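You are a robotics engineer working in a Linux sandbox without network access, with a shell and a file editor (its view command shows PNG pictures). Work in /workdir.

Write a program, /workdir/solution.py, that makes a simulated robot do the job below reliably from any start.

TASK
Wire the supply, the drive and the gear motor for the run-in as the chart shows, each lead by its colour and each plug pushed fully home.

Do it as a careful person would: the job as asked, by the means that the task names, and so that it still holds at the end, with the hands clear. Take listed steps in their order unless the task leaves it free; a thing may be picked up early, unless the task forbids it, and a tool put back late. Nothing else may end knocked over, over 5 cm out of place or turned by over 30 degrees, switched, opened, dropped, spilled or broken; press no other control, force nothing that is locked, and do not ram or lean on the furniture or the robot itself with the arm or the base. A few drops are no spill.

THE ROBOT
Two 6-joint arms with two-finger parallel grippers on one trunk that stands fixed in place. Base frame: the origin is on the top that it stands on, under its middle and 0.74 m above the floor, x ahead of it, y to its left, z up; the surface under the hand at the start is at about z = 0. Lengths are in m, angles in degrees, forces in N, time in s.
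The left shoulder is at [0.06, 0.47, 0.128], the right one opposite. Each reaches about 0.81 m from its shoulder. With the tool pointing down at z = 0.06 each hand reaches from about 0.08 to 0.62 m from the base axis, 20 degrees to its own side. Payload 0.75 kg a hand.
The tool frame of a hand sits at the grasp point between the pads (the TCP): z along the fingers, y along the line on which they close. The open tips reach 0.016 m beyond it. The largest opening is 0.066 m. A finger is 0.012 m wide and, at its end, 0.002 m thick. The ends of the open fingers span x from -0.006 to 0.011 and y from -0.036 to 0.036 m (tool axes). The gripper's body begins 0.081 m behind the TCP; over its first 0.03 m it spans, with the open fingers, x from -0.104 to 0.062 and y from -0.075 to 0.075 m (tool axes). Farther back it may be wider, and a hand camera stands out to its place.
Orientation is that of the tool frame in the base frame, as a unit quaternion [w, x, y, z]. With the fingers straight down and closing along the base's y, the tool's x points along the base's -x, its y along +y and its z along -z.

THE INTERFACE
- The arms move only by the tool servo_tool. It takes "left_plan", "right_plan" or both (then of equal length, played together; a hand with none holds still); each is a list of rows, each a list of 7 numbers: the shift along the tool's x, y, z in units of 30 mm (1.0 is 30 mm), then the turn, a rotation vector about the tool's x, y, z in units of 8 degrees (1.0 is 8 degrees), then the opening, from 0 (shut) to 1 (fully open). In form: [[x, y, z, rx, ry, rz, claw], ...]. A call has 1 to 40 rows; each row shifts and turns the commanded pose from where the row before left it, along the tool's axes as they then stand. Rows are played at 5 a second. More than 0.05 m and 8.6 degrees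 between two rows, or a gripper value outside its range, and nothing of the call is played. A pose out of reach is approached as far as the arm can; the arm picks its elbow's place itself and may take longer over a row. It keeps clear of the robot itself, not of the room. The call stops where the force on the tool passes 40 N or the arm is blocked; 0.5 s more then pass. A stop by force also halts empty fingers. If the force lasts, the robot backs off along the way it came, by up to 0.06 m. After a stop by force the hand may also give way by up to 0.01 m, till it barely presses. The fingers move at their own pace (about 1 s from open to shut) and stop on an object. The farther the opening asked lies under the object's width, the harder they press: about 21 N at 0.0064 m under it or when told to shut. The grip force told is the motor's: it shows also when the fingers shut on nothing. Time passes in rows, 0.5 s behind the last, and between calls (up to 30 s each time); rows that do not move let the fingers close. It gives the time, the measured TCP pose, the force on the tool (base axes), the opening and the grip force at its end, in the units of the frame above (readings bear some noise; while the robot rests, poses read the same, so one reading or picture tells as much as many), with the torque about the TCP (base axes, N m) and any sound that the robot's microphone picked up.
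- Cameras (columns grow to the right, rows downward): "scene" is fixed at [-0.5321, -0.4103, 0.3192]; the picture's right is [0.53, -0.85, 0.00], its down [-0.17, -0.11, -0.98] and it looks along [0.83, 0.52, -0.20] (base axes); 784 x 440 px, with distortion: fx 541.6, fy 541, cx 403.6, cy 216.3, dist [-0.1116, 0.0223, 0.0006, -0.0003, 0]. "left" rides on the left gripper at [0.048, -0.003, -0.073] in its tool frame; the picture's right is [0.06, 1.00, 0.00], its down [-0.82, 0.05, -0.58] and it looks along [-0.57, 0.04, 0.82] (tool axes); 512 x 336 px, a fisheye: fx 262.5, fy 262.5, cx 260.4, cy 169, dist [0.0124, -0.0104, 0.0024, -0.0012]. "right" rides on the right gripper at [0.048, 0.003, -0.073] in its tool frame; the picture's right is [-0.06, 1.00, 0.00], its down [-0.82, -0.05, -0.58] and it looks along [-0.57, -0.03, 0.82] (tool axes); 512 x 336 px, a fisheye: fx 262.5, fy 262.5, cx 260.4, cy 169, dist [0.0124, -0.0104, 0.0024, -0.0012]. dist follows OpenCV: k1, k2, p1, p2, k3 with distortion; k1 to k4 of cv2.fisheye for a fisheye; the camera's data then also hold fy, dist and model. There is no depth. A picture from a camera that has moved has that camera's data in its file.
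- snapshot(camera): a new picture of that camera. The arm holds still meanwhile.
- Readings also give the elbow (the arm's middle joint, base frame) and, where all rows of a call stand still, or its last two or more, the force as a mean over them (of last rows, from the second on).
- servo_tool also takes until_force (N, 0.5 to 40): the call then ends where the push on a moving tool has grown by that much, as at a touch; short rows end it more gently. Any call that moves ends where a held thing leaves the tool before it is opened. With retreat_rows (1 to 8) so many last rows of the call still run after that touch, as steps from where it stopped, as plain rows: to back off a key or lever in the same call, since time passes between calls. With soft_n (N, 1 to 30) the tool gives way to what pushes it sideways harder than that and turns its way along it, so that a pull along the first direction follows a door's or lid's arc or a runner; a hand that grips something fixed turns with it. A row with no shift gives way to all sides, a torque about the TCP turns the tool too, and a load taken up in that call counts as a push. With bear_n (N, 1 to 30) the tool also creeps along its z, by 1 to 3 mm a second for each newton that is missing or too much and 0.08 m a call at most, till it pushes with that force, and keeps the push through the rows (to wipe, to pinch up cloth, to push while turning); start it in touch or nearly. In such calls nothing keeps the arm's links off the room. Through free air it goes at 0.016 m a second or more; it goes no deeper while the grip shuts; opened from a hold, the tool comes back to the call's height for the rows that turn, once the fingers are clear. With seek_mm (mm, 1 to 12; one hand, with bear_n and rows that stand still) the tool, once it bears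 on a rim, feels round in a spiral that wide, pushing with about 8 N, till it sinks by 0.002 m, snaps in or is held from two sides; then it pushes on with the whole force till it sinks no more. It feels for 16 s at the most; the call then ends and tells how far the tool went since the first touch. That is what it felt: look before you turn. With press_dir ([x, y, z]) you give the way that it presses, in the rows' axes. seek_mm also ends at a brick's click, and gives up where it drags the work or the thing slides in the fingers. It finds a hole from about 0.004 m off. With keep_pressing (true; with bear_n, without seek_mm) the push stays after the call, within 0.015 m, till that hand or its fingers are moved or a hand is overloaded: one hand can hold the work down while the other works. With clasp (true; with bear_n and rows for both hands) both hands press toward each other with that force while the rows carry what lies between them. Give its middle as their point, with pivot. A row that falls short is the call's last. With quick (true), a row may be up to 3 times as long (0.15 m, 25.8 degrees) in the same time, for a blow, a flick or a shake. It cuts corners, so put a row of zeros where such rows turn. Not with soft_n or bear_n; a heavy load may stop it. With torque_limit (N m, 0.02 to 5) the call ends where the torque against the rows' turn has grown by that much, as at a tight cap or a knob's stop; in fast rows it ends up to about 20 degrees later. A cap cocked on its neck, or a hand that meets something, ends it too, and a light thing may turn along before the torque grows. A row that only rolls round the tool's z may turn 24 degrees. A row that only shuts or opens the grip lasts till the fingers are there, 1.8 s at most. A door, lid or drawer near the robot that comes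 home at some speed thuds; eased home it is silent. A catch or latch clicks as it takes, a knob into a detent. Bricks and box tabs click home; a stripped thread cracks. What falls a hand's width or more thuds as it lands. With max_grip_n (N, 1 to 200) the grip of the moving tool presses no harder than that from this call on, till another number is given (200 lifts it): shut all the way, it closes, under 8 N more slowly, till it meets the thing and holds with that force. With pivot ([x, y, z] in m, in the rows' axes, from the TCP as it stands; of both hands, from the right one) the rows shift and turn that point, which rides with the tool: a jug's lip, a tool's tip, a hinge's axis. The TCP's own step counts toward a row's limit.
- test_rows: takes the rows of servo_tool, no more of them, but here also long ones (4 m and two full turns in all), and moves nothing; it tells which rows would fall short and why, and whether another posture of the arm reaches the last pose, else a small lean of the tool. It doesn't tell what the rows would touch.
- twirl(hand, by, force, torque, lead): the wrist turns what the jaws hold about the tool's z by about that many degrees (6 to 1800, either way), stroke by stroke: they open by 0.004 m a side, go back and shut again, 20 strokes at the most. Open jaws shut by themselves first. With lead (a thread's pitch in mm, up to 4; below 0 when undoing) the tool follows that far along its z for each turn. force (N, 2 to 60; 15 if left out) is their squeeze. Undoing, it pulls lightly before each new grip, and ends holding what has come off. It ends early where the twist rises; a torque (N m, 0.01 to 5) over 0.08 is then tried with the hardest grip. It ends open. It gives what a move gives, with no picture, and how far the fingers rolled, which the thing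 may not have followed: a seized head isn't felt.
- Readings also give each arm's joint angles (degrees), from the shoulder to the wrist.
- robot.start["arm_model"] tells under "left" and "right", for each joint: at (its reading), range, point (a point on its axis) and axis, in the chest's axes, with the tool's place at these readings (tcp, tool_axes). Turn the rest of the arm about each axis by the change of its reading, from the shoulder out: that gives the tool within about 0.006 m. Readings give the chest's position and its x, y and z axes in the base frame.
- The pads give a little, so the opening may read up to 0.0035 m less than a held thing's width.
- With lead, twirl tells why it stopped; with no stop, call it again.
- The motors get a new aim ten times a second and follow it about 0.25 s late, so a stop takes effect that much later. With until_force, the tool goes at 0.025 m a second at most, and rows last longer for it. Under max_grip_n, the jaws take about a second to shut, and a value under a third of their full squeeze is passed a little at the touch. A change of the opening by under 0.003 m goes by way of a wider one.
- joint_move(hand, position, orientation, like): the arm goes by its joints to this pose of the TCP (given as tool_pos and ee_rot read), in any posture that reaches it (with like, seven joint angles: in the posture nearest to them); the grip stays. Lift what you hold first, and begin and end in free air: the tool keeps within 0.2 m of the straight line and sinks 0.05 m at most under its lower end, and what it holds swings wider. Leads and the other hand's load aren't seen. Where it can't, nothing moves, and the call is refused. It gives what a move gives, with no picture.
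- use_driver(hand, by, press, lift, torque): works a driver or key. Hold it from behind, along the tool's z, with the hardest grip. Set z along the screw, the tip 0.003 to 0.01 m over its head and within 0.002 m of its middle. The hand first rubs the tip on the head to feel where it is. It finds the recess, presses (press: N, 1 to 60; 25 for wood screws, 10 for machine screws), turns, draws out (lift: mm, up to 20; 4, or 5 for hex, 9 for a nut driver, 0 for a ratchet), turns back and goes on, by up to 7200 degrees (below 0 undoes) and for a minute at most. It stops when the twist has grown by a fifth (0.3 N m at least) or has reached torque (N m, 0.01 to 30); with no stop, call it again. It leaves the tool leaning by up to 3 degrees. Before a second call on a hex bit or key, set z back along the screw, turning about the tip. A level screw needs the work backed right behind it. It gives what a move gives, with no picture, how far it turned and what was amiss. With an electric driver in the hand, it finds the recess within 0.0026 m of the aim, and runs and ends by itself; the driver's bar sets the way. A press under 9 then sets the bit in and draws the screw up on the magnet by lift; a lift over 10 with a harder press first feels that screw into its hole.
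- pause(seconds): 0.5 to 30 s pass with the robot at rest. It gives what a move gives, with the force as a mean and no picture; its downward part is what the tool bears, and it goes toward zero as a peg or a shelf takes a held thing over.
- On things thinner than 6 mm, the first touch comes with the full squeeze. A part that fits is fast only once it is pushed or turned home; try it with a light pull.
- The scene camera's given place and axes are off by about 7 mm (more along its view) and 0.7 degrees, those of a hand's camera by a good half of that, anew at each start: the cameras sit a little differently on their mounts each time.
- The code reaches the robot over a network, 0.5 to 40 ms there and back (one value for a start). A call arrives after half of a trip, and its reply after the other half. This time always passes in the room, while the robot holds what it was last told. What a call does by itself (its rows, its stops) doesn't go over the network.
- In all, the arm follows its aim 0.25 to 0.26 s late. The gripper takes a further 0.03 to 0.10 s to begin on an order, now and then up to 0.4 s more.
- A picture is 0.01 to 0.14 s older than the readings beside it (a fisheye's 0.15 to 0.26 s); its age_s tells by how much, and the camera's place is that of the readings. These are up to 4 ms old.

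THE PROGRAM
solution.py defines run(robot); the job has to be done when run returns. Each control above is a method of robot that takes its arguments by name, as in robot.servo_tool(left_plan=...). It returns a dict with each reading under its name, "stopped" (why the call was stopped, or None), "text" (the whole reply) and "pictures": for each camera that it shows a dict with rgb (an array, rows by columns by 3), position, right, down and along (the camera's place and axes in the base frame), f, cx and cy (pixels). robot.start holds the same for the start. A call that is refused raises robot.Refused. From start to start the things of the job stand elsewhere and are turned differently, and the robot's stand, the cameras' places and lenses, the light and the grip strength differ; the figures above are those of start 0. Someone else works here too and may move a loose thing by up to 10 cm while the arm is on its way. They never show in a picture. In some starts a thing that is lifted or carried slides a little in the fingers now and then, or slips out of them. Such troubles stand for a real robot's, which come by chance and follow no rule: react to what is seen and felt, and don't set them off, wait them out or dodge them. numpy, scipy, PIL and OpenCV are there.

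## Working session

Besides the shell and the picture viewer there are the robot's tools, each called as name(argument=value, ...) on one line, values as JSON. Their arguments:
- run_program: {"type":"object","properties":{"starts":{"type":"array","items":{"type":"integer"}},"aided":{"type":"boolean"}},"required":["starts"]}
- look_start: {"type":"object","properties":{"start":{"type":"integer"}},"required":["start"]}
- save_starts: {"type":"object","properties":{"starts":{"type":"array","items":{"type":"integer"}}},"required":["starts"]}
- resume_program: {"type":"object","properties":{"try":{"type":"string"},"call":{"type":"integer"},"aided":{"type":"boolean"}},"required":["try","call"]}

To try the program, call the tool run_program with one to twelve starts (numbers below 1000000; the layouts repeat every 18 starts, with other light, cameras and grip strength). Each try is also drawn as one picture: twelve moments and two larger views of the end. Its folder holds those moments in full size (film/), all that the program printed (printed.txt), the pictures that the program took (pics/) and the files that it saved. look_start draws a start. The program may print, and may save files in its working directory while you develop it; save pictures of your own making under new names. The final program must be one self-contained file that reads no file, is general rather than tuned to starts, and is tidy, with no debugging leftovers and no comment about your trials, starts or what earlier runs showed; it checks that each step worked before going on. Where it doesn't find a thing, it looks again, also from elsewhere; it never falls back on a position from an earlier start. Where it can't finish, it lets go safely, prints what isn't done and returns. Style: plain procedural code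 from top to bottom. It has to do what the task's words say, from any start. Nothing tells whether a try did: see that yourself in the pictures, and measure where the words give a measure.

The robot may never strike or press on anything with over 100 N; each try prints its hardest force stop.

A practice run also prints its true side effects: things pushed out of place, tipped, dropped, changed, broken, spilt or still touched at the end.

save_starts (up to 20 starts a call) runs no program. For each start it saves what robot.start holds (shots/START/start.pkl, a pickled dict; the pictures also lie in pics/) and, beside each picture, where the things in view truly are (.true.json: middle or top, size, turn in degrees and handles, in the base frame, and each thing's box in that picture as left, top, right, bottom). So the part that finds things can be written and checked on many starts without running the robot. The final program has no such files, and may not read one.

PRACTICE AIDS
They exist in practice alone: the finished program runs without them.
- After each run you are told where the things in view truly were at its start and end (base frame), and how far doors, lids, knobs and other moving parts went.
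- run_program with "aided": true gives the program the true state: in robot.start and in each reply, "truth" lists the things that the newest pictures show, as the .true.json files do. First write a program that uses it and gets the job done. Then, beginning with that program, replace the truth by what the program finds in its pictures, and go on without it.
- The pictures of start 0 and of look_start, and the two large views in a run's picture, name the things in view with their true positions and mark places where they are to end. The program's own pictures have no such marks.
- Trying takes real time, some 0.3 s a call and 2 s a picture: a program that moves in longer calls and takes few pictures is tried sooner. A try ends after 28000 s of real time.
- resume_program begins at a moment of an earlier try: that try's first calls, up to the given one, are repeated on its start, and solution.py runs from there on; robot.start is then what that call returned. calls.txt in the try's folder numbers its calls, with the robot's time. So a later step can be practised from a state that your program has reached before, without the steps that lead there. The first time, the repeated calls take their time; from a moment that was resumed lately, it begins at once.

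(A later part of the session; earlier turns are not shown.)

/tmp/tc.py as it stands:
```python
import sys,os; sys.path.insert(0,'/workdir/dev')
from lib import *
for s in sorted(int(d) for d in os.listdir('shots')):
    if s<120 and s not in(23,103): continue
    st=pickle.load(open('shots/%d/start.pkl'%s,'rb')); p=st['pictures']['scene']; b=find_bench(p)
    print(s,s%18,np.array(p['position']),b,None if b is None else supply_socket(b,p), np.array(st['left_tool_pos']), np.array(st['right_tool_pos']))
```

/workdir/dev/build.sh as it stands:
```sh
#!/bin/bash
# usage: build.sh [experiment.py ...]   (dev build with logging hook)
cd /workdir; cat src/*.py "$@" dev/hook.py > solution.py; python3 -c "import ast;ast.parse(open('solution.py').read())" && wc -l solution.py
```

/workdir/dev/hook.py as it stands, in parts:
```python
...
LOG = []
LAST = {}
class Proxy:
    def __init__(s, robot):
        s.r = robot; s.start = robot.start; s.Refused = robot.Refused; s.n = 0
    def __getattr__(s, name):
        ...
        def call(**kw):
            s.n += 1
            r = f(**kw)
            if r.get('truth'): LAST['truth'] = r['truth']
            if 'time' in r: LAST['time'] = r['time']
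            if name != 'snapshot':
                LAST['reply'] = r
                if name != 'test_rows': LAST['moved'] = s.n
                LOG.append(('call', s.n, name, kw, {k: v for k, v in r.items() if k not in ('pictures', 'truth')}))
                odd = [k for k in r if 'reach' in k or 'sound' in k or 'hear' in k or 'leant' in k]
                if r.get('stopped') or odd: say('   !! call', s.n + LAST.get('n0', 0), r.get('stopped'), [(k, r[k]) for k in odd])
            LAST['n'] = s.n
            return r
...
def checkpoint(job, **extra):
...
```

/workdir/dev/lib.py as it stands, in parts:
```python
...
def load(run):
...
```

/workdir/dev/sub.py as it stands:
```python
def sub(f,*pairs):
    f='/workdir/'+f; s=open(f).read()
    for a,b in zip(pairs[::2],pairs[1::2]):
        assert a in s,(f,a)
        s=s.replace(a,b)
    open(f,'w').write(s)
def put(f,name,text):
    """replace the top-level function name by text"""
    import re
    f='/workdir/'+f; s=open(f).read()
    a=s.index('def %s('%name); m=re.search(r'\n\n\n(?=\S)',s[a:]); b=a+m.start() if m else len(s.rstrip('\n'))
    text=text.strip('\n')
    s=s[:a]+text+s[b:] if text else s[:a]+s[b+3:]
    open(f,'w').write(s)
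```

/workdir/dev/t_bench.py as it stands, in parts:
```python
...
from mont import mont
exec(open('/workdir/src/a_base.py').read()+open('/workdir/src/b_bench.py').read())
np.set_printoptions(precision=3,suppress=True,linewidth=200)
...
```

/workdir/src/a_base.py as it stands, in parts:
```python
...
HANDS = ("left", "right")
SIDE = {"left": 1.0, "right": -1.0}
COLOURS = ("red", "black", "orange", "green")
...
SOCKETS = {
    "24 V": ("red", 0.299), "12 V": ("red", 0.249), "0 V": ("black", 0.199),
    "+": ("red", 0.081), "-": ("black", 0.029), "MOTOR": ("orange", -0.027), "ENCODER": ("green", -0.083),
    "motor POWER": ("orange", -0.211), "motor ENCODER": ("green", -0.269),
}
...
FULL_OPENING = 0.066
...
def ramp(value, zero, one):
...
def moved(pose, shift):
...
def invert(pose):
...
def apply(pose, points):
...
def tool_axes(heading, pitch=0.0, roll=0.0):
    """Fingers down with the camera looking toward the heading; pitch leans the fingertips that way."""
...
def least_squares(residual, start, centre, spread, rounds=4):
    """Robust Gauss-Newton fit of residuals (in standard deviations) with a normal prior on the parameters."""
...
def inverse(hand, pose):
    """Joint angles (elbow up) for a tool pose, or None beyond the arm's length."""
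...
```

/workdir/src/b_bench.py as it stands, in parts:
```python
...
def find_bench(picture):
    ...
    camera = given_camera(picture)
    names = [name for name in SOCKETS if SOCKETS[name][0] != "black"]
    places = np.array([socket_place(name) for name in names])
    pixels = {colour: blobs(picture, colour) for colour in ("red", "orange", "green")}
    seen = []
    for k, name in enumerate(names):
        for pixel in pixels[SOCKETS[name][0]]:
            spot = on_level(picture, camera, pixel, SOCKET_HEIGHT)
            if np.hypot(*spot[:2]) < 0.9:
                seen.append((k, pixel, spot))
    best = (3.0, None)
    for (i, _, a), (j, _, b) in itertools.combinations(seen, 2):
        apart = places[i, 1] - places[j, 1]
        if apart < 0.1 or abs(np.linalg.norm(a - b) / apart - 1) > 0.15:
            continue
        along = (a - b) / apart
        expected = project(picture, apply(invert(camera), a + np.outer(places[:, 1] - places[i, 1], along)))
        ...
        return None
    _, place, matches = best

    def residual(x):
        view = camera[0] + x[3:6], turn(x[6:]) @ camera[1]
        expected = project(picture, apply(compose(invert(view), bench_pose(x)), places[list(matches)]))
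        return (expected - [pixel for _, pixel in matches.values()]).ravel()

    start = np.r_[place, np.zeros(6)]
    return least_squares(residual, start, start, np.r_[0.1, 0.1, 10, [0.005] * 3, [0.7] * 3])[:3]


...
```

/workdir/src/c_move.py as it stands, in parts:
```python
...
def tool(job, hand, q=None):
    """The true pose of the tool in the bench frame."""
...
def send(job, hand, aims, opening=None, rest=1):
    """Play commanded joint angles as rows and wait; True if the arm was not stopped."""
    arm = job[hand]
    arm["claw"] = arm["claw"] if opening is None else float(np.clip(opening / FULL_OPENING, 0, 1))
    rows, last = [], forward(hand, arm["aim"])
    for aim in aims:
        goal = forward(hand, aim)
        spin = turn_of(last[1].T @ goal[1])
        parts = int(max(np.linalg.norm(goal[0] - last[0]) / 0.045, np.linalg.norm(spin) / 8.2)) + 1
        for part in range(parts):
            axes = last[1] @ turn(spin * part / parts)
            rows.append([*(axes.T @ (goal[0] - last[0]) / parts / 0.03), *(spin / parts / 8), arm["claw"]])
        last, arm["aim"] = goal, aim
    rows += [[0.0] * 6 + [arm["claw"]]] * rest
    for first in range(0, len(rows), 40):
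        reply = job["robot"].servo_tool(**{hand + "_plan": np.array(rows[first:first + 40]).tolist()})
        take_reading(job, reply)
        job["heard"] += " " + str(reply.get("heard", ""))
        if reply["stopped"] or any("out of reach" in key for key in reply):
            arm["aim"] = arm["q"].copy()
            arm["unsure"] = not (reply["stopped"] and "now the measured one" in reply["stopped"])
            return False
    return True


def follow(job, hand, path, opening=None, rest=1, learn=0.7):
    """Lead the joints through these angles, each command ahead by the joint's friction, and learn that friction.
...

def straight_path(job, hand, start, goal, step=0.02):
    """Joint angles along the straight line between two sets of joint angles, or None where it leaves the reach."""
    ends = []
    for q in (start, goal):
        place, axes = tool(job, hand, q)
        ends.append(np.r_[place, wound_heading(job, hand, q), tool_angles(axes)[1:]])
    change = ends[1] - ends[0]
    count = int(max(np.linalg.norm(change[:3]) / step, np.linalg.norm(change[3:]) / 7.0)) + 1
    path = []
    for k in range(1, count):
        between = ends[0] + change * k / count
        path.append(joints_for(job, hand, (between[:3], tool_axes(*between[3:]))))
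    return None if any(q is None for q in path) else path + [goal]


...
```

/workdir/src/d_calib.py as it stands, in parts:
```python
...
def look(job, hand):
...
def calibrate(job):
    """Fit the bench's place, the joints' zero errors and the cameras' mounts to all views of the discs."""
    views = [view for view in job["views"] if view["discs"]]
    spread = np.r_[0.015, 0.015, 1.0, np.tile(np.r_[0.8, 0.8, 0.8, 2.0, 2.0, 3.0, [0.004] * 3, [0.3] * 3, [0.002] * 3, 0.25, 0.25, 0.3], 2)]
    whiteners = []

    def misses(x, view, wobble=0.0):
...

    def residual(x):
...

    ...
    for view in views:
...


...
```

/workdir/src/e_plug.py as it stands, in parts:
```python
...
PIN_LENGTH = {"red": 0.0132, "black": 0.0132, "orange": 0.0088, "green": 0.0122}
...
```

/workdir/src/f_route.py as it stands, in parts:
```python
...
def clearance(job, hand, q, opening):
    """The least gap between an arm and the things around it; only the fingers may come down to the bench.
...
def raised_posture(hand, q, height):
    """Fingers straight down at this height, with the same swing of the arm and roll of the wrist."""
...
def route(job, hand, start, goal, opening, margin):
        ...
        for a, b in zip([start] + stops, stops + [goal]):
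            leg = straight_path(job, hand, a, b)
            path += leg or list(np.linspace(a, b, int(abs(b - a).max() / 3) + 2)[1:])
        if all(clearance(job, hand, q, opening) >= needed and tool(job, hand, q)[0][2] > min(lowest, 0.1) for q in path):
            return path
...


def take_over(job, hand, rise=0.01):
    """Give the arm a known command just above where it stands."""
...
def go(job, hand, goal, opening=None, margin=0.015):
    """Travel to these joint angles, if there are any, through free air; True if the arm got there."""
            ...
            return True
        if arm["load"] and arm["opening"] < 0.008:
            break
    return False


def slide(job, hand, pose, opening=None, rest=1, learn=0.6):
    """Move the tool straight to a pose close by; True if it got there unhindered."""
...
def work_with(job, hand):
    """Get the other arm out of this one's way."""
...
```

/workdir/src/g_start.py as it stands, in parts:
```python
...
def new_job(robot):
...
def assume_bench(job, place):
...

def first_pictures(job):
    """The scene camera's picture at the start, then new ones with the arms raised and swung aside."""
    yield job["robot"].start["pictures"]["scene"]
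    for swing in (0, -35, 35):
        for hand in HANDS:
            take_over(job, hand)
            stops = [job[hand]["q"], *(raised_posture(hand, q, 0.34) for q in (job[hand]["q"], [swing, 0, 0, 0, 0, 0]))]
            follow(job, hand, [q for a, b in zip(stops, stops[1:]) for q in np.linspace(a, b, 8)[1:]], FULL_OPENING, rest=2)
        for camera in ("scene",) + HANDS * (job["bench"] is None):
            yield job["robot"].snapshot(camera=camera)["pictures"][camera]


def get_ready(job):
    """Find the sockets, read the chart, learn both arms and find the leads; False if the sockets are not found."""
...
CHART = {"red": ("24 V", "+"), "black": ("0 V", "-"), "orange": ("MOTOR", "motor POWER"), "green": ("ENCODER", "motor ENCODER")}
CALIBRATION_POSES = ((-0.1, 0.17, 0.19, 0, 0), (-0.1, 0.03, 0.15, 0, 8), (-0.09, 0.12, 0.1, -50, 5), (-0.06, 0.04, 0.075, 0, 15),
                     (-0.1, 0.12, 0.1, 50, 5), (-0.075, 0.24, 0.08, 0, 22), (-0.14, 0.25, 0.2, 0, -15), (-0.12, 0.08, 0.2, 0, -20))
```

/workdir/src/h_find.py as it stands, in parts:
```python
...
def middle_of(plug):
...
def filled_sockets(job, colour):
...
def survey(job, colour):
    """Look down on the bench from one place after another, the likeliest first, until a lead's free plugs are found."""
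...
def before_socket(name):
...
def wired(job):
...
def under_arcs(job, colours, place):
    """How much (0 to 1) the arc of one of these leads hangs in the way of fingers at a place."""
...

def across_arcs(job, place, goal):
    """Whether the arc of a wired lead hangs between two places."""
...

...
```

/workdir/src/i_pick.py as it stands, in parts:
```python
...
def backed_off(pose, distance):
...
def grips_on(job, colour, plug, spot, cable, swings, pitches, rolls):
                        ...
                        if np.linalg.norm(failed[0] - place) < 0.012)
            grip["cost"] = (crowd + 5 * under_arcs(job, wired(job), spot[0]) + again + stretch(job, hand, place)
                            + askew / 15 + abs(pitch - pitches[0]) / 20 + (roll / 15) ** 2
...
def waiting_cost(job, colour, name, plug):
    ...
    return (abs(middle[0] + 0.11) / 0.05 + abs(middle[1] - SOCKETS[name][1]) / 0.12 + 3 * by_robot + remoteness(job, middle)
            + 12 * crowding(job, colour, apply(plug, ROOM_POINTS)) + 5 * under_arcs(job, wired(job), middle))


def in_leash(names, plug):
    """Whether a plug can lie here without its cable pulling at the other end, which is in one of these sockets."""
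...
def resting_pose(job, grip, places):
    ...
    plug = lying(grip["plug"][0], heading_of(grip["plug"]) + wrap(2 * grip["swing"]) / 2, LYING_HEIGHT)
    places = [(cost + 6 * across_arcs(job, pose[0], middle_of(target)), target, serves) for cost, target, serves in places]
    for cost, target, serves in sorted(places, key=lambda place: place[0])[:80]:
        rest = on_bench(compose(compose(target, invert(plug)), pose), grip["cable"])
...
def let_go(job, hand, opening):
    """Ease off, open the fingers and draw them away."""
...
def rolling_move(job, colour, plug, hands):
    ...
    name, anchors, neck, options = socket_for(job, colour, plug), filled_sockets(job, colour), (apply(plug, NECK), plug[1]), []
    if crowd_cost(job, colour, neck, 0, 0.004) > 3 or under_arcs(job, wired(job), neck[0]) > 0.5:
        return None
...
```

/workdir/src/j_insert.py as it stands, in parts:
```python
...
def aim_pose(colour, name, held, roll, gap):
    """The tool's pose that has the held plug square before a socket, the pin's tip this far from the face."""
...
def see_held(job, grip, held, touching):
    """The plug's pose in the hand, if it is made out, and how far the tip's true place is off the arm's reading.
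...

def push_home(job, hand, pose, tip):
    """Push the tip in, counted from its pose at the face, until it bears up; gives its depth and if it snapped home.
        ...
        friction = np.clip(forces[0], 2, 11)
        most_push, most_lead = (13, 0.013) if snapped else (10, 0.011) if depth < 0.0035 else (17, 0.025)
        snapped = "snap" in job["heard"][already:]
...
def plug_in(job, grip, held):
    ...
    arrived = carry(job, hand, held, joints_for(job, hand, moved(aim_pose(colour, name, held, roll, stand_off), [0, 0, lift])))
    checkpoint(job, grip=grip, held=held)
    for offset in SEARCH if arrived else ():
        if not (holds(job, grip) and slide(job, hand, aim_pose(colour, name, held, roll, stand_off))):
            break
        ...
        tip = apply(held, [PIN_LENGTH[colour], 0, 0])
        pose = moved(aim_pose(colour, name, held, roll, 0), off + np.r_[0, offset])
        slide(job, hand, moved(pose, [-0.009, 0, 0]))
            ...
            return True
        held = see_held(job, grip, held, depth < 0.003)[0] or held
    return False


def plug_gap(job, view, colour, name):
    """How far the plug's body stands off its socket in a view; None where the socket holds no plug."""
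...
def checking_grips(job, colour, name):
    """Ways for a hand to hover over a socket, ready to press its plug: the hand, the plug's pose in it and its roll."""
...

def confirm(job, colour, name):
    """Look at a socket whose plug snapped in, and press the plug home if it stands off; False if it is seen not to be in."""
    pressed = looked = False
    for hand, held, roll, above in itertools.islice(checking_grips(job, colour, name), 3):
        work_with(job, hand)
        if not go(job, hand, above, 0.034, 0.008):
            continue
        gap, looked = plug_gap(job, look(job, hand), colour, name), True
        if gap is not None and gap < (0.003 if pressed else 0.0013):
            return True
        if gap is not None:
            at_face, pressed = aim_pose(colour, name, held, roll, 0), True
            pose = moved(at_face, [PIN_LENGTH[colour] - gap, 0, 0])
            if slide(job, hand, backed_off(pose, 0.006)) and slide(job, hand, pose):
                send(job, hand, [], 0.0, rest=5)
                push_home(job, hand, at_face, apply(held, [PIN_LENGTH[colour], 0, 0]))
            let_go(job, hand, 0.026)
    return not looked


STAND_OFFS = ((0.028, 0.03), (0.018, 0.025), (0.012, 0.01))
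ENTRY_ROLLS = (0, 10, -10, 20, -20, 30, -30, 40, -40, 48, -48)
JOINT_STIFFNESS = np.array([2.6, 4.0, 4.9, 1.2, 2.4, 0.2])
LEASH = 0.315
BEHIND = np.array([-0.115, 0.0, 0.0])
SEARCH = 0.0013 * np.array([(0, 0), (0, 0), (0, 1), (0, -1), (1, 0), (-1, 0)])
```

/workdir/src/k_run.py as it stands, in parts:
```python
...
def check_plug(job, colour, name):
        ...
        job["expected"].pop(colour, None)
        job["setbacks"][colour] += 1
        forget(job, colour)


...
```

```bash
cd /workdir; export OMP_NUM_THREADS=1; cat > /tmp/ed.py <<'E'
import sys; sys.path.insert(0,'/workdir/dev')
from sub import *
put('src/g_start.py','first_pictures','''
def first_pictures(job):
    """The scene camera's picture at the start, then new ones as the hands tour high above the bench."""
    yield job["robot"].start["pictures"]["scene"]
    for x, y, heading, pitch, cameras in TOUR:
        for hand in HANDS:
            take_over(job, hand)
            goal = inverse(hand, (np.array([x, SIDE[hand] * y, TOUR_HEIGHT]), tool_axes(SIDE[hand] * heading, pitch)))
            raised = raised_posture(hand, job[hand]["q"], TOUR_HEIGHT)
            follow(job, hand, joint_path(job[hand]["q"], raised) + joint_path(raised, goal), FULL_OPENING, rest=2)
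        for camera in cameras:
            yield job["robot"].snapshot(camera=camera)["pictures"][camera]
''')
sub('src/g_start.py','CALIBRATION_POSES = (','''TOUR = ((0.36, 0.47, 0, 0, ("scene",)), (0.08, 0.17, -10, 20, ("scene", *HANDS)), (0.55, 0.35, -150, -25, HANDS))
TOUR_HEIGHT = 0.34
CALIBRATION_POSES = (''')
sub('src/f_route.py','''            leg = straight_path(job, hand, a, b)
            path += leg or list(np.linspace(a, b, int(abs(b - a).max() / 3) + 2)[1:])
''','''            path += straight_path(job, hand, a, b) or joint_path(a, b)
''','''        if arm["load"] and arm["opening"] < 0.008:
''','''        if arm["load"] and arm["stopped"]:
''')
sub('src/c_move.py','def straight_path(','''def joint_path(start, goal):
    return list(np.linspace(start, goal, int(abs(goal - start).max() / 3) + 2)[1:])


def straight_path(''','''            arm["aim"] = arm["q"].copy()
            arm["unsure"]''','''            arm["aim"], arm["stopped"] = arm["q"].copy(), reply["stopped"]
            arm["unsure"]''')
sub('src/b_bench.py','if np.hypot(*spot[:2]) < 0.9:','if spot[0] > 0 and np.hypot(*spot[:2]) < 0.7:',
'''    start = np.r_[place, np.zeros(6)]
    return least_squares(residual, start, start, np.r_[0.1, 0.1, 10, [0.005] * 3, [0.7] * 3])[:3]''',
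'''    start, askew = np.r_[place, np.zeros(6)], 3.0 if picture["model"] == "fisheye" else 0.7
    return least_squares(residual, start, start, np.r_[0.1, 0.1, 10, [0.005] * 3, [askew] * 3])[:3]''')
sub('src/d_calib.py','np.r_[0.015, 0.015, 1.0,','np.r_[0.02, 0.02, 2.0,')
sub('src/j_insert.py','SEARCH = 0.0013 * np.array([(0, 0), (0, 0), (0, 1), (0, -1), (1, 0), (-1, 0)])','SEARCH_HEIGHTS = (0.0, 0.0, 0.0015, -0.0015, 0.003, -0.003)',
'''    checkpoint(job, grip=grip, held=held)
    for offset in SEARCH if arrived else ():''','''    checkpoint(job, grip=grip, held=held)
    misses = 0
    for _ in SEARCH_HEIGHTS if arrived else ():''',
'off + np.r_[0, offset])','off + [0, 0, SEARCH_HEIGHTS[misses]])',
'''        held = see_held(job, grip, held, depth < 0.003)[0] or held
''','''        held = see_held(job, grip, held, depth < 0.003)[0] or held
        misses += int(depth < 0.003)
''',
'def push_home(job, hand, pose, tip):','def push_home(job, hand, pose, tip, entered=False):',
'''        most_push, most_lead = (13, 0.013) if snapped else (10, 0.011) if depth < 0.0035 else (17, 0.025)''',
'''        most_push, most_lead = (13, 0.013) if snapped else (17, 0.025) if entered or depth > 0.0035 else (10, 0.011)''')
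put('src/j_insert.py','confirm','''
def confirm(job, colour, name):
    """Look at a socket whose plug snapped in, and press the plug home if it stands off; False if it is seen not to be in."""
    presses, looked = 0, False
    grips = itertools.cycle(itertools.islice(checking_grips(job, colour, name), 3))
    for hand, held, roll, above in itertools.islice(grips, MOST_PRESSES + 1):
        work_with(job, hand)
        if not go(job, hand, above, 0.034, 0.008):
            continue
        gap, looked = plug_gap(job, look(job, hand), colour, name), True
        if gap is not None and gap < (0.002 if presses else 0.0013):
            return True
        if gap is not None and presses < MOST_PRESSES:
            at_face, presses = aim_pose(colour, name, held, roll, 0), presses + 1
            pose = moved(at_face, [PIN_LENGTH[colour] - gap, 0, 0])
            if slide(job, hand, backed_off(pose, 0.006)) and slide(job, hand, pose):
                send(job, hand, [], 0.0, rest=5)
                push_home(job, hand, at_face, apply(held, [PIN_LENGTH[colour], 0, 0]), entered=True)
            let_go(job, hand, 0.026)
    return not looked
''')
sub('src/j_insert.py','LEASH = 0.315','LEASH = 0.315\nMOST_PRESSES = 4')
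sub('src/h_find.py','def across_arcs(','''def under_cables(job, colour, place):
    """The same for the arcs of all wired leads and for the cable that stands out from another lead's first plug."""
    first = [name for other in COLOURS if other not in [colour] + wired(job) for name in filled_sockets(job, other)]
    return max([under_arcs(job, wired(job), place)]
               + [ramp(abs(place[1] - SOCKETS[name][1]), 0.035, 0.018) * ramp(place[0], -0.15, -0.12) for name in first])


def across_arcs(''')
sub('src/i_pick.py','5 * under_arcs(job, wired(job), spot[0])','5 * under_cables(job, colour, spot[0])',
'5 * under_arcs(job, wired(job), middle))','5 * under_cables(job, colour, middle))',
'under_arcs(job, wired(job), neck[0])','under_cables(job, colour, neck[0])')
sub('src/k_run.py','''            job["setbacks"][colour] += 1
        if "pop"''','''            job["setbacks"][colour] += 1
            survey(job, colour)
        if "pop"''')
E
python3 /tmp/ed.py; grep -n "home?" runs/03[578]*/notes.txt | awk '{for(i=1;i<=NF;i++) if($i ~ /^\[/ && i>2){s=$i $(i+1); break}; print $0}' | python3 -c "
import sys,re
import numpy as np
g=[]
for l in sys.stdin:
    m=re.search(r'home\? (.*?) (\d\.\d+) (\d\.\d+) \[\s*(-?\d+\.\d*)',l)
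    g.append((float(m.group(4)),float(m.group(2)),float(m.group(3)),m.group(1),l[5:17]))
a=np.array([x[0] for x in g]); print(len(a),np.percentile(a,[2,5,10,25,50,75,95]))
print([x for x in g if x[0]<-1.0 or x[1]<0.5])
"
cat > /tmp/s1.py <<'E'
import sys,os; sys.path.insert(0,'/workdir/dev')
from lib import *
class R: pass
for s in (23,103,135,147,131,11,101,137,0,7):
    r=R(); r.start=pickle.load(open('shots/%d/start.pkl'%s,'rb')); job=new_job(r)
    assume_bench(job,np.array([0.417,0.008,180.]) if s%18==11 else np.array([0.235,-0.06 if s%18 else -0.01,0.]))
    out=[]
    for x,y,h,p,_ in TOUR:
        for hand in HANDS:
            goal = inverse(hand, (np.array([x, SIDE[hand] * y, TOUR_HEIGHT]), tool_axes(SIDE[hand] * h, p)))
            raised = raised_posture(hand, job[hand]["q"], TOUR_HEIGHT)
            path=joint_path(job[hand]["q"], raised) + joint_path(raised, goal)
            out.append('%d:%.0f/%.0f'%(len(path),1000*min(clearance(job,hand,q,FULL_OPENING) for q in path),1000*min(tool(job,hand,q)[0][2] for q in joint_path(raised, goal))))
            job[hand]['q']=goal
    print(s,out,goal)
E
python3 /tmp/s1.py; timeout 300 python3 /tmp/tc.py | grep "None None"
```

```text
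202 [-2.198 -0.795 -0.5   -0.1    0.3    0.7    1.295]
[(-1.5, 0.98, 1.0, '-', '038_start18/'), (-1.1, 0.98, 1.0, '-', '038_start18/'), (-6.2, 1.0, 1.0, 'MOTOR', '038_start18/'), (-5.5, 1.0, 1.0, 'MOTOR', '038_start18/'), (-4.9, 1.0, 1.0, 'MOTOR', '038_start18/'), (-3.1, 1.0, 1.0, '0 V', '038_start18/'), (0.0, 0.0, 0.0, 'motor POWER', '038_start18/'), (0.0, 0.0, 0.04, 'motor POWER', '038_start18/'), (0.0, 0.0, 0.0, 'motor POWER', '038_start18/'), (0.0, 0.0, 0.0, 'motor ENCODER', '038_start19/'), (0.0, 0.0, 0.01, 'motor ENCODER', '038_start19/'), (0.0, 0.0, 0.0, 'motor ENCODER', '038_start19/'), (-2.2, 1.0, 1.0, 'motor POWER', '038_start19/'), (-2.1, 0.8, 1.0, '0 V', '038_start22/')]
23 ['30:126/340', '11:33/340', '35:127/337', '35:58/337', '81:34/340', '81:32/340'] [  21.271   26.9     32.576  -19.815  103.447 -136.295]
103 ['29:126/340', '15:13/340', '35:127/337', '35:58/337', '81:34/340', '81:32/340'] [  21.271   26.9     32.576  -19.815  103.447 -136.295]
135 ['11:119/340', '20:23/340', '35:127/337', '35:58/337', '81:34/340', '81:32/340'] [  21.271   26.9     32.576  -19.815  103.447 -136.295]
147 ['29:75/340', '14:62/340', '35:127/337', '35:58/337', '81:34/340', '81:32/340'] [  21.271   26.9     32.576  -19.815  103.447 -136.295]
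131 ['29:126/340', '20:34/340', '35:127/337', '35:58/337', '81:34/340', '81:32/340'] [  21.271   26.9     32.576  -19.815  103.447 -136.295]
11 ['24:70/340', '23:70/340', '35:29/337', '35:29/337', '81:30/340', '81:30/340'] [  21.271   26.9     32.576  -19.815  103.447 -136.295]
101 ['24:70/340', '26:82/340', '35:29/337', '35:29/337', '81:30/340', '81:30/340'] [  21.271   26.9     32.576  -19.815  103.447 -136.295]
137 ['24:70/340', '23:70/340', '35:29/337', '35:29/337', '81:30/340', '81:30/340'] [  21.271   26.9     32.576  -19.815  103.447 -136.295]
0 ['25:108/340', '26:66/340', '35:127/337', '35:56/337', '81:32/340', '81:32/340'] [  21.271   26.9     32.576  -19.815  103.447 -136.295]
7 ['8:120/340', '18:56/340', '35:127/337', '35:58/337', '81:34/340', '81:32/340'] [  21.271   26.9     32.576  -19.815  103.447 -136.295]
23 5 [-0.047  0.703  1.14 ] None None [0.29  0.02  0.252] [ 0.348 -0.371  0.301]
103 13 [-0.58  -1.477  1.506] None None [0.289 0.026 0.253] [ 0.354 -0.329  0.281]
131 5 [-0.062  0.677  1.105] None None [0.289 0.023 0.252] [ 0.355 -0.274  0.255]
135 9 [-0.069  0.601  0.96 ] None None [0.396 0.469 0.25 ] [ 0.301 -0.291  0.255]
147 3 [-0.066 -0.297  0.965] None None [0.35  0.056 0.253] [ 0.304 -0.286  0.335]
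```

```bash
cd /workdir; sed -i 's/^TOUR_HEIGHT = 0.34/TOUR_HEIGHT = 0.35/; s/(0.55, 0.35, -150, -25, HANDS)/(0.54, 0.35, -150, -25, HANDS)/' src/g_start.py; for s in 19 21; do sh /tmp/l.sh 038_start$s 130 | grep -v "survey\|== LEAD\|shut 0.0 0.01[345]" ; echo; done; python3 - <<'E'
import re
s=open('/workdir/dev/hook.py').read()
if 'CAP' not in s:
    s=s.replace("            s.n += 1\n","            s.n += 1\n            if s.n > CAP: raise RuntimeError('dev cap on calls')\n").replace("LAST = {}\n","LAST = {}\nCAP = 800\n")
    open('/workdir/dev/hook.py','w').write(s)
E
dev/build.sh; cp -r src dev/src_039
```

```text
[0] bench [ 0.2396 -0.0578 -0.2282] chart 24 V
[36] learnt [True, True] [28, 29]
[36] GRIP left red 24 V body [-0.172  0.224] 98 -16 19 11 cost 1.6
[45] pull [-0.1713  0.2251] to [-0.1    0.319  0.09 ] 78 end [-0.1242 -0.1286] -> [-0.1279 -0.0207] -92
[67] GRIP left red + body [-0.135  0.014] -85 0 19 0 cost 1.2
   !! call 72 None [('left hand out of reach, approached as far as the arm can', "row 3 (row 3: the arm would meet the robot's bod
[76] GRIP left red + body [-0.135  0.014] -84 0 30 -11 cost 2.9
[108] GRIP right orange motor POWER body [-0.106 -0.226] -92 0 19 0 cost 0.0
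[117] pull [-0.1055 -0.2264] to [-0.1   -0.331  0.115] -60 end [-0.094   0.1302] -> [-0.111  -0.0143] 80
[137] GRIP right orange MOTOR body [-0.114  0.   ] 86 0 19 0 cost 0.0
[165] GRIP right green motor ENCODER body [-0.082 -0.292] -99 0 14 0 cost 0.2
[173] pull [-0.082  -0.2913] to [-0.07  -0.289  0.115] -78 end [-0.0139  0.0541] -> [-0.0206  0.0314] 72
[197] GRIP right green None cable [-0.08 -0.08] 60 180 0 0 cost 5.8
[205] shut 0.0 0.0021 [ 1.1 -0.8 -0.3]
[206] lay down at [-0.1911 -0.0704  0.0157] [168.5028   0.       0.    ] 
   !! call 207 None [('heard', 'pop')]
[227] GRIP left black 0 V body [-0.049  0.18 ] 90 -16 19 -5 cost 1.2
[235] pull [-0.0486  0.1798] to [-0.1    0.259  0.09 ] 0 end [-0.0413 -0.1731] -> [-0.1028  0.0376] -66
[258] GRIP left black None cable [-0.054  0.018] 90 180 0 10 cost 3.0
[264] shut 0.0 0.0022 [-1.8 -0.9  1.4]
[265] lay down at [-0.1008  0.0669  0.0159] [-96.9166   0.      10.    ] 
[272] GRIP left black - body [-0.109  0.023] -74 0 19 0 cost 1.6
[280] slipped
[286] GRIP left black - body [-0.115  0.021] -80 -8 19 0 cost 2.8
[318] GRIP right green None body [-0.037 -0.238] -21 38 38 -10 cost 12.0
[327] lay down at [-0.0951 -0.2297  0.0203] [-22.2739  37.323  -12.6129] 
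[334] GRIP right green motor ENCODER body [-0.088 -0.242] -39 0 19 0 cost 0.0
[342] pull [-0.0877 -0.2416] to [-0.07  -0.409  0.14 ] -78 end [-0.0871 -0.0549] -> [-0.0879 -0.0889] 89
[363] GRIP right green ENCODER body [-0.077 -0.115] 61 0 19 0 cost 0.0

[0] bench [ 0.248  -0.0814 -0.7382] chart 24 V
[36] learnt [True, True] [29, 31]
[36] GRIP right green motor ENCODER body [-0.179 -0.205] -90 8 19 -5 cost 1.1
[44] pull [-0.1776 -0.2045] to [-0.07  -0.329  0.115] -78 end [-0.1789  0.1495] -> [-0.1517 -0.0059] 105
[67] GRIP right green ENCODER body [-0.153 -0.003] 109 0 19 0 cost 0.1
[95] GRIP left black 0 V body [-0.06   0.255] 90 -16 19 -11 cost 1.6
[104] pull [-0.06    0.2549] to [-0.1    0.299  0.09 ] 40 end [-0.0573 -0.1002] -> [-0.0857  0.0105] -68
[138] GRIP left black None cable [-0.094  0.016] 110 0 0 0 cost 2.7
[144] shut 0.0 0.0018 [-1.4 -0.6  1. ]
[145] lay down at [-0.1252  0.0738  0.0157] [117.751   0.      0.   ] 
[170] GRIP right black None cable [-0.1    0.038] 100 180 0 0 cost 2.1
[178] shut 0.0 0.0 [-3.4  4.6 14. ]
[180] shut 0.014 0.0 [-0.8  3.8 14.5]
[182] shut 0.028 0.0002 [ 0.5  2.3 28.6]
[184] shut 0.042 0.0 [-0.3  2.1 43.1]
[195] GRIP right black - body [-0.098  0.033] -52 0 19 0 cost 1.9
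[224] GRIP left red 24 V body [-0.102  0.347] 87 0 19 0 cost 0.0
[234] pull [-0.1016  0.3464] to [-0.07   0.359  0.24 ] 78 end [-0.1186 -0.0087] -> [-0.1069  0.1179] -96
[255] GRIP left red + body [-0.109  0.122] -83 0 19 0 cost 1.9
[257] crowded 4.906812018376806 0.867112851234352
[257] GRIP left red None cable [-0.126  0.224] 120 180 0 0 cost 3.7
[263] shut 0.0 0.0024 [-2.6 -0.9  0.3]
[264] lay down at [-0.1041  0.3377  0.0157] [-65.7542   0.      -0.    ] 
[271] GRIP left red + body [-0.118  0.215] -44 0 19 0 cost 1.6
[273] crowded 3.6388802217574336 0.0
[273] GRIP left red None cable [-0.14   0.242] 120 0 0 0 cost 1.4
[279] shut 0.0 0.0019 [-2.2 -0.9  0.6]
[280] lay down at [-0.1525  0.2644  0.0157] [134.1349  -0.       0.    ] 
[287] GRIP left red + body [-0.123  0.233] -35 0 19 0 cost 0.4
[330] GRIP right orange None cable [-0.156 -0.04 ] 110 180 0 10 cost 6.7
[337] shut 0.0 0.0031 [ 0.6 -0.3  0.2]
[338] lay down at [-0.0999  0.1316  0.0159] [-84.0277   0.      10.    ] 
[347] GRIP left orange None body [-0.11 -0.03] -101 0 10 0 cost 1.3
[355] lay down at [-0.1108 -0.0307  0.0184] [-100.1266   10.        0.    ] 
[363] GRIP right orange motor POWER body [-0.111 -0.028] -100 0 19 -11 cost 1.2
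[371] pull [-0.1124 -0.0293] to [-0.1   -0.291  0.115] 0 end [-0.1598  0.1771] -> [-0.1727 -0.0594] 83
[393] GRIP right orange MOTOR body [-0.185 -0.031] 128 0 19 0 cost 0.0

2178 solution.py
```

```bash
cd /workdir; export OMP_NUM_THREADS=1; cat > /tmp/ed.py <<'E'
import sys; sys.path.insert(0,'/workdir/dev')
from sub import *
put('src/i_pick.py','in_leash','''
def in_leash(names, plug, spot=(-0.06, 0, 0)):
    """Whether a plug can lie here, its cable passing a spot behind it, without pulling at its other end in these sockets."""
    return all(np.linalg.norm(apply(plug, spot) - before_socket(name)) < 0.3 - np.linalg.norm(spot) for name in names)
''')
sub('src/i_pick.py','''    places = [(cost + 6 * across_arcs(job, pose[0], middle_of(target)), target, serves) for cost, target, serves in places]
''','''    anchors, spot = filled_sockets(job, grip["colour"]) * grip["cable"], apply(invert(plug), grip["spot"][0])
    places = [(cost + 6 * across_arcs(job, pose[0], middle_of(target)), target, serves)
              for cost, target, serves in places if in_leash(anchors, target, spot)]
''')
E
python3 /tmp/ed.py; dev/build.sh; rm -rf dev/src_039; cp -r src dev/src_039; timeout 200 python3 dev/plan_test.py "[1]" 2>&1 | tail -12
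```

```text
2180 solution.py
   right red + body [-0.128 -0.041] -85 s/p/r 0 19 -5 open 0.031 cost 1.0 t 1
   right orange motor POWER body [-0.105 -0.233] -92 s/p/r 0 19 0 open 0.031 cost 0.0 t 1
         pull [-0.105 -0.233] to [-0.1   -0.351  0.115] -78 end [-0.094  0.12 ] -> [-0.102 -0.021] 85
   right orange MOTOR body [-0.102 -0.02 ] 85 s/p/r 0 19 0 open 0.031 cost 0.0 t 1
   right green motor ENCODER body [-0.082 -0.301] -98 s/p/r 0 14 0 open 0.031 cost 0.2 t 1
         pull [-0.082 -0.301] to [-0.07  -0.309  0.09 ] -78 end [-0.017  0.049] -> [-0.024  0.021] 74
   right green None body [-0.024  0.022] 85 s/p/r -20 25 -20 open 0.030 cost 5.8 t 2
         lay [-0.1 -0. ] 90
   right green ENCODER body [-0.1 -0. ] 90 s/p/r 0 19 0 open 0.031 cost 0.0 t 2
   left black 0 V body [-0.048  0.173] 90 s/p/r -8 14 -11 open 0.033 cost 1.3 t 2
         pull [-0.048  0.173] to [-0.1    0.259  0.09 ] 0 end [-0.041 -0.182] -> [-0.104  0.037] -67
   right black - body [-0.104  0.037] -85 s/p/r 0 19 0 open 0.031 cost 0.6 t 3
```

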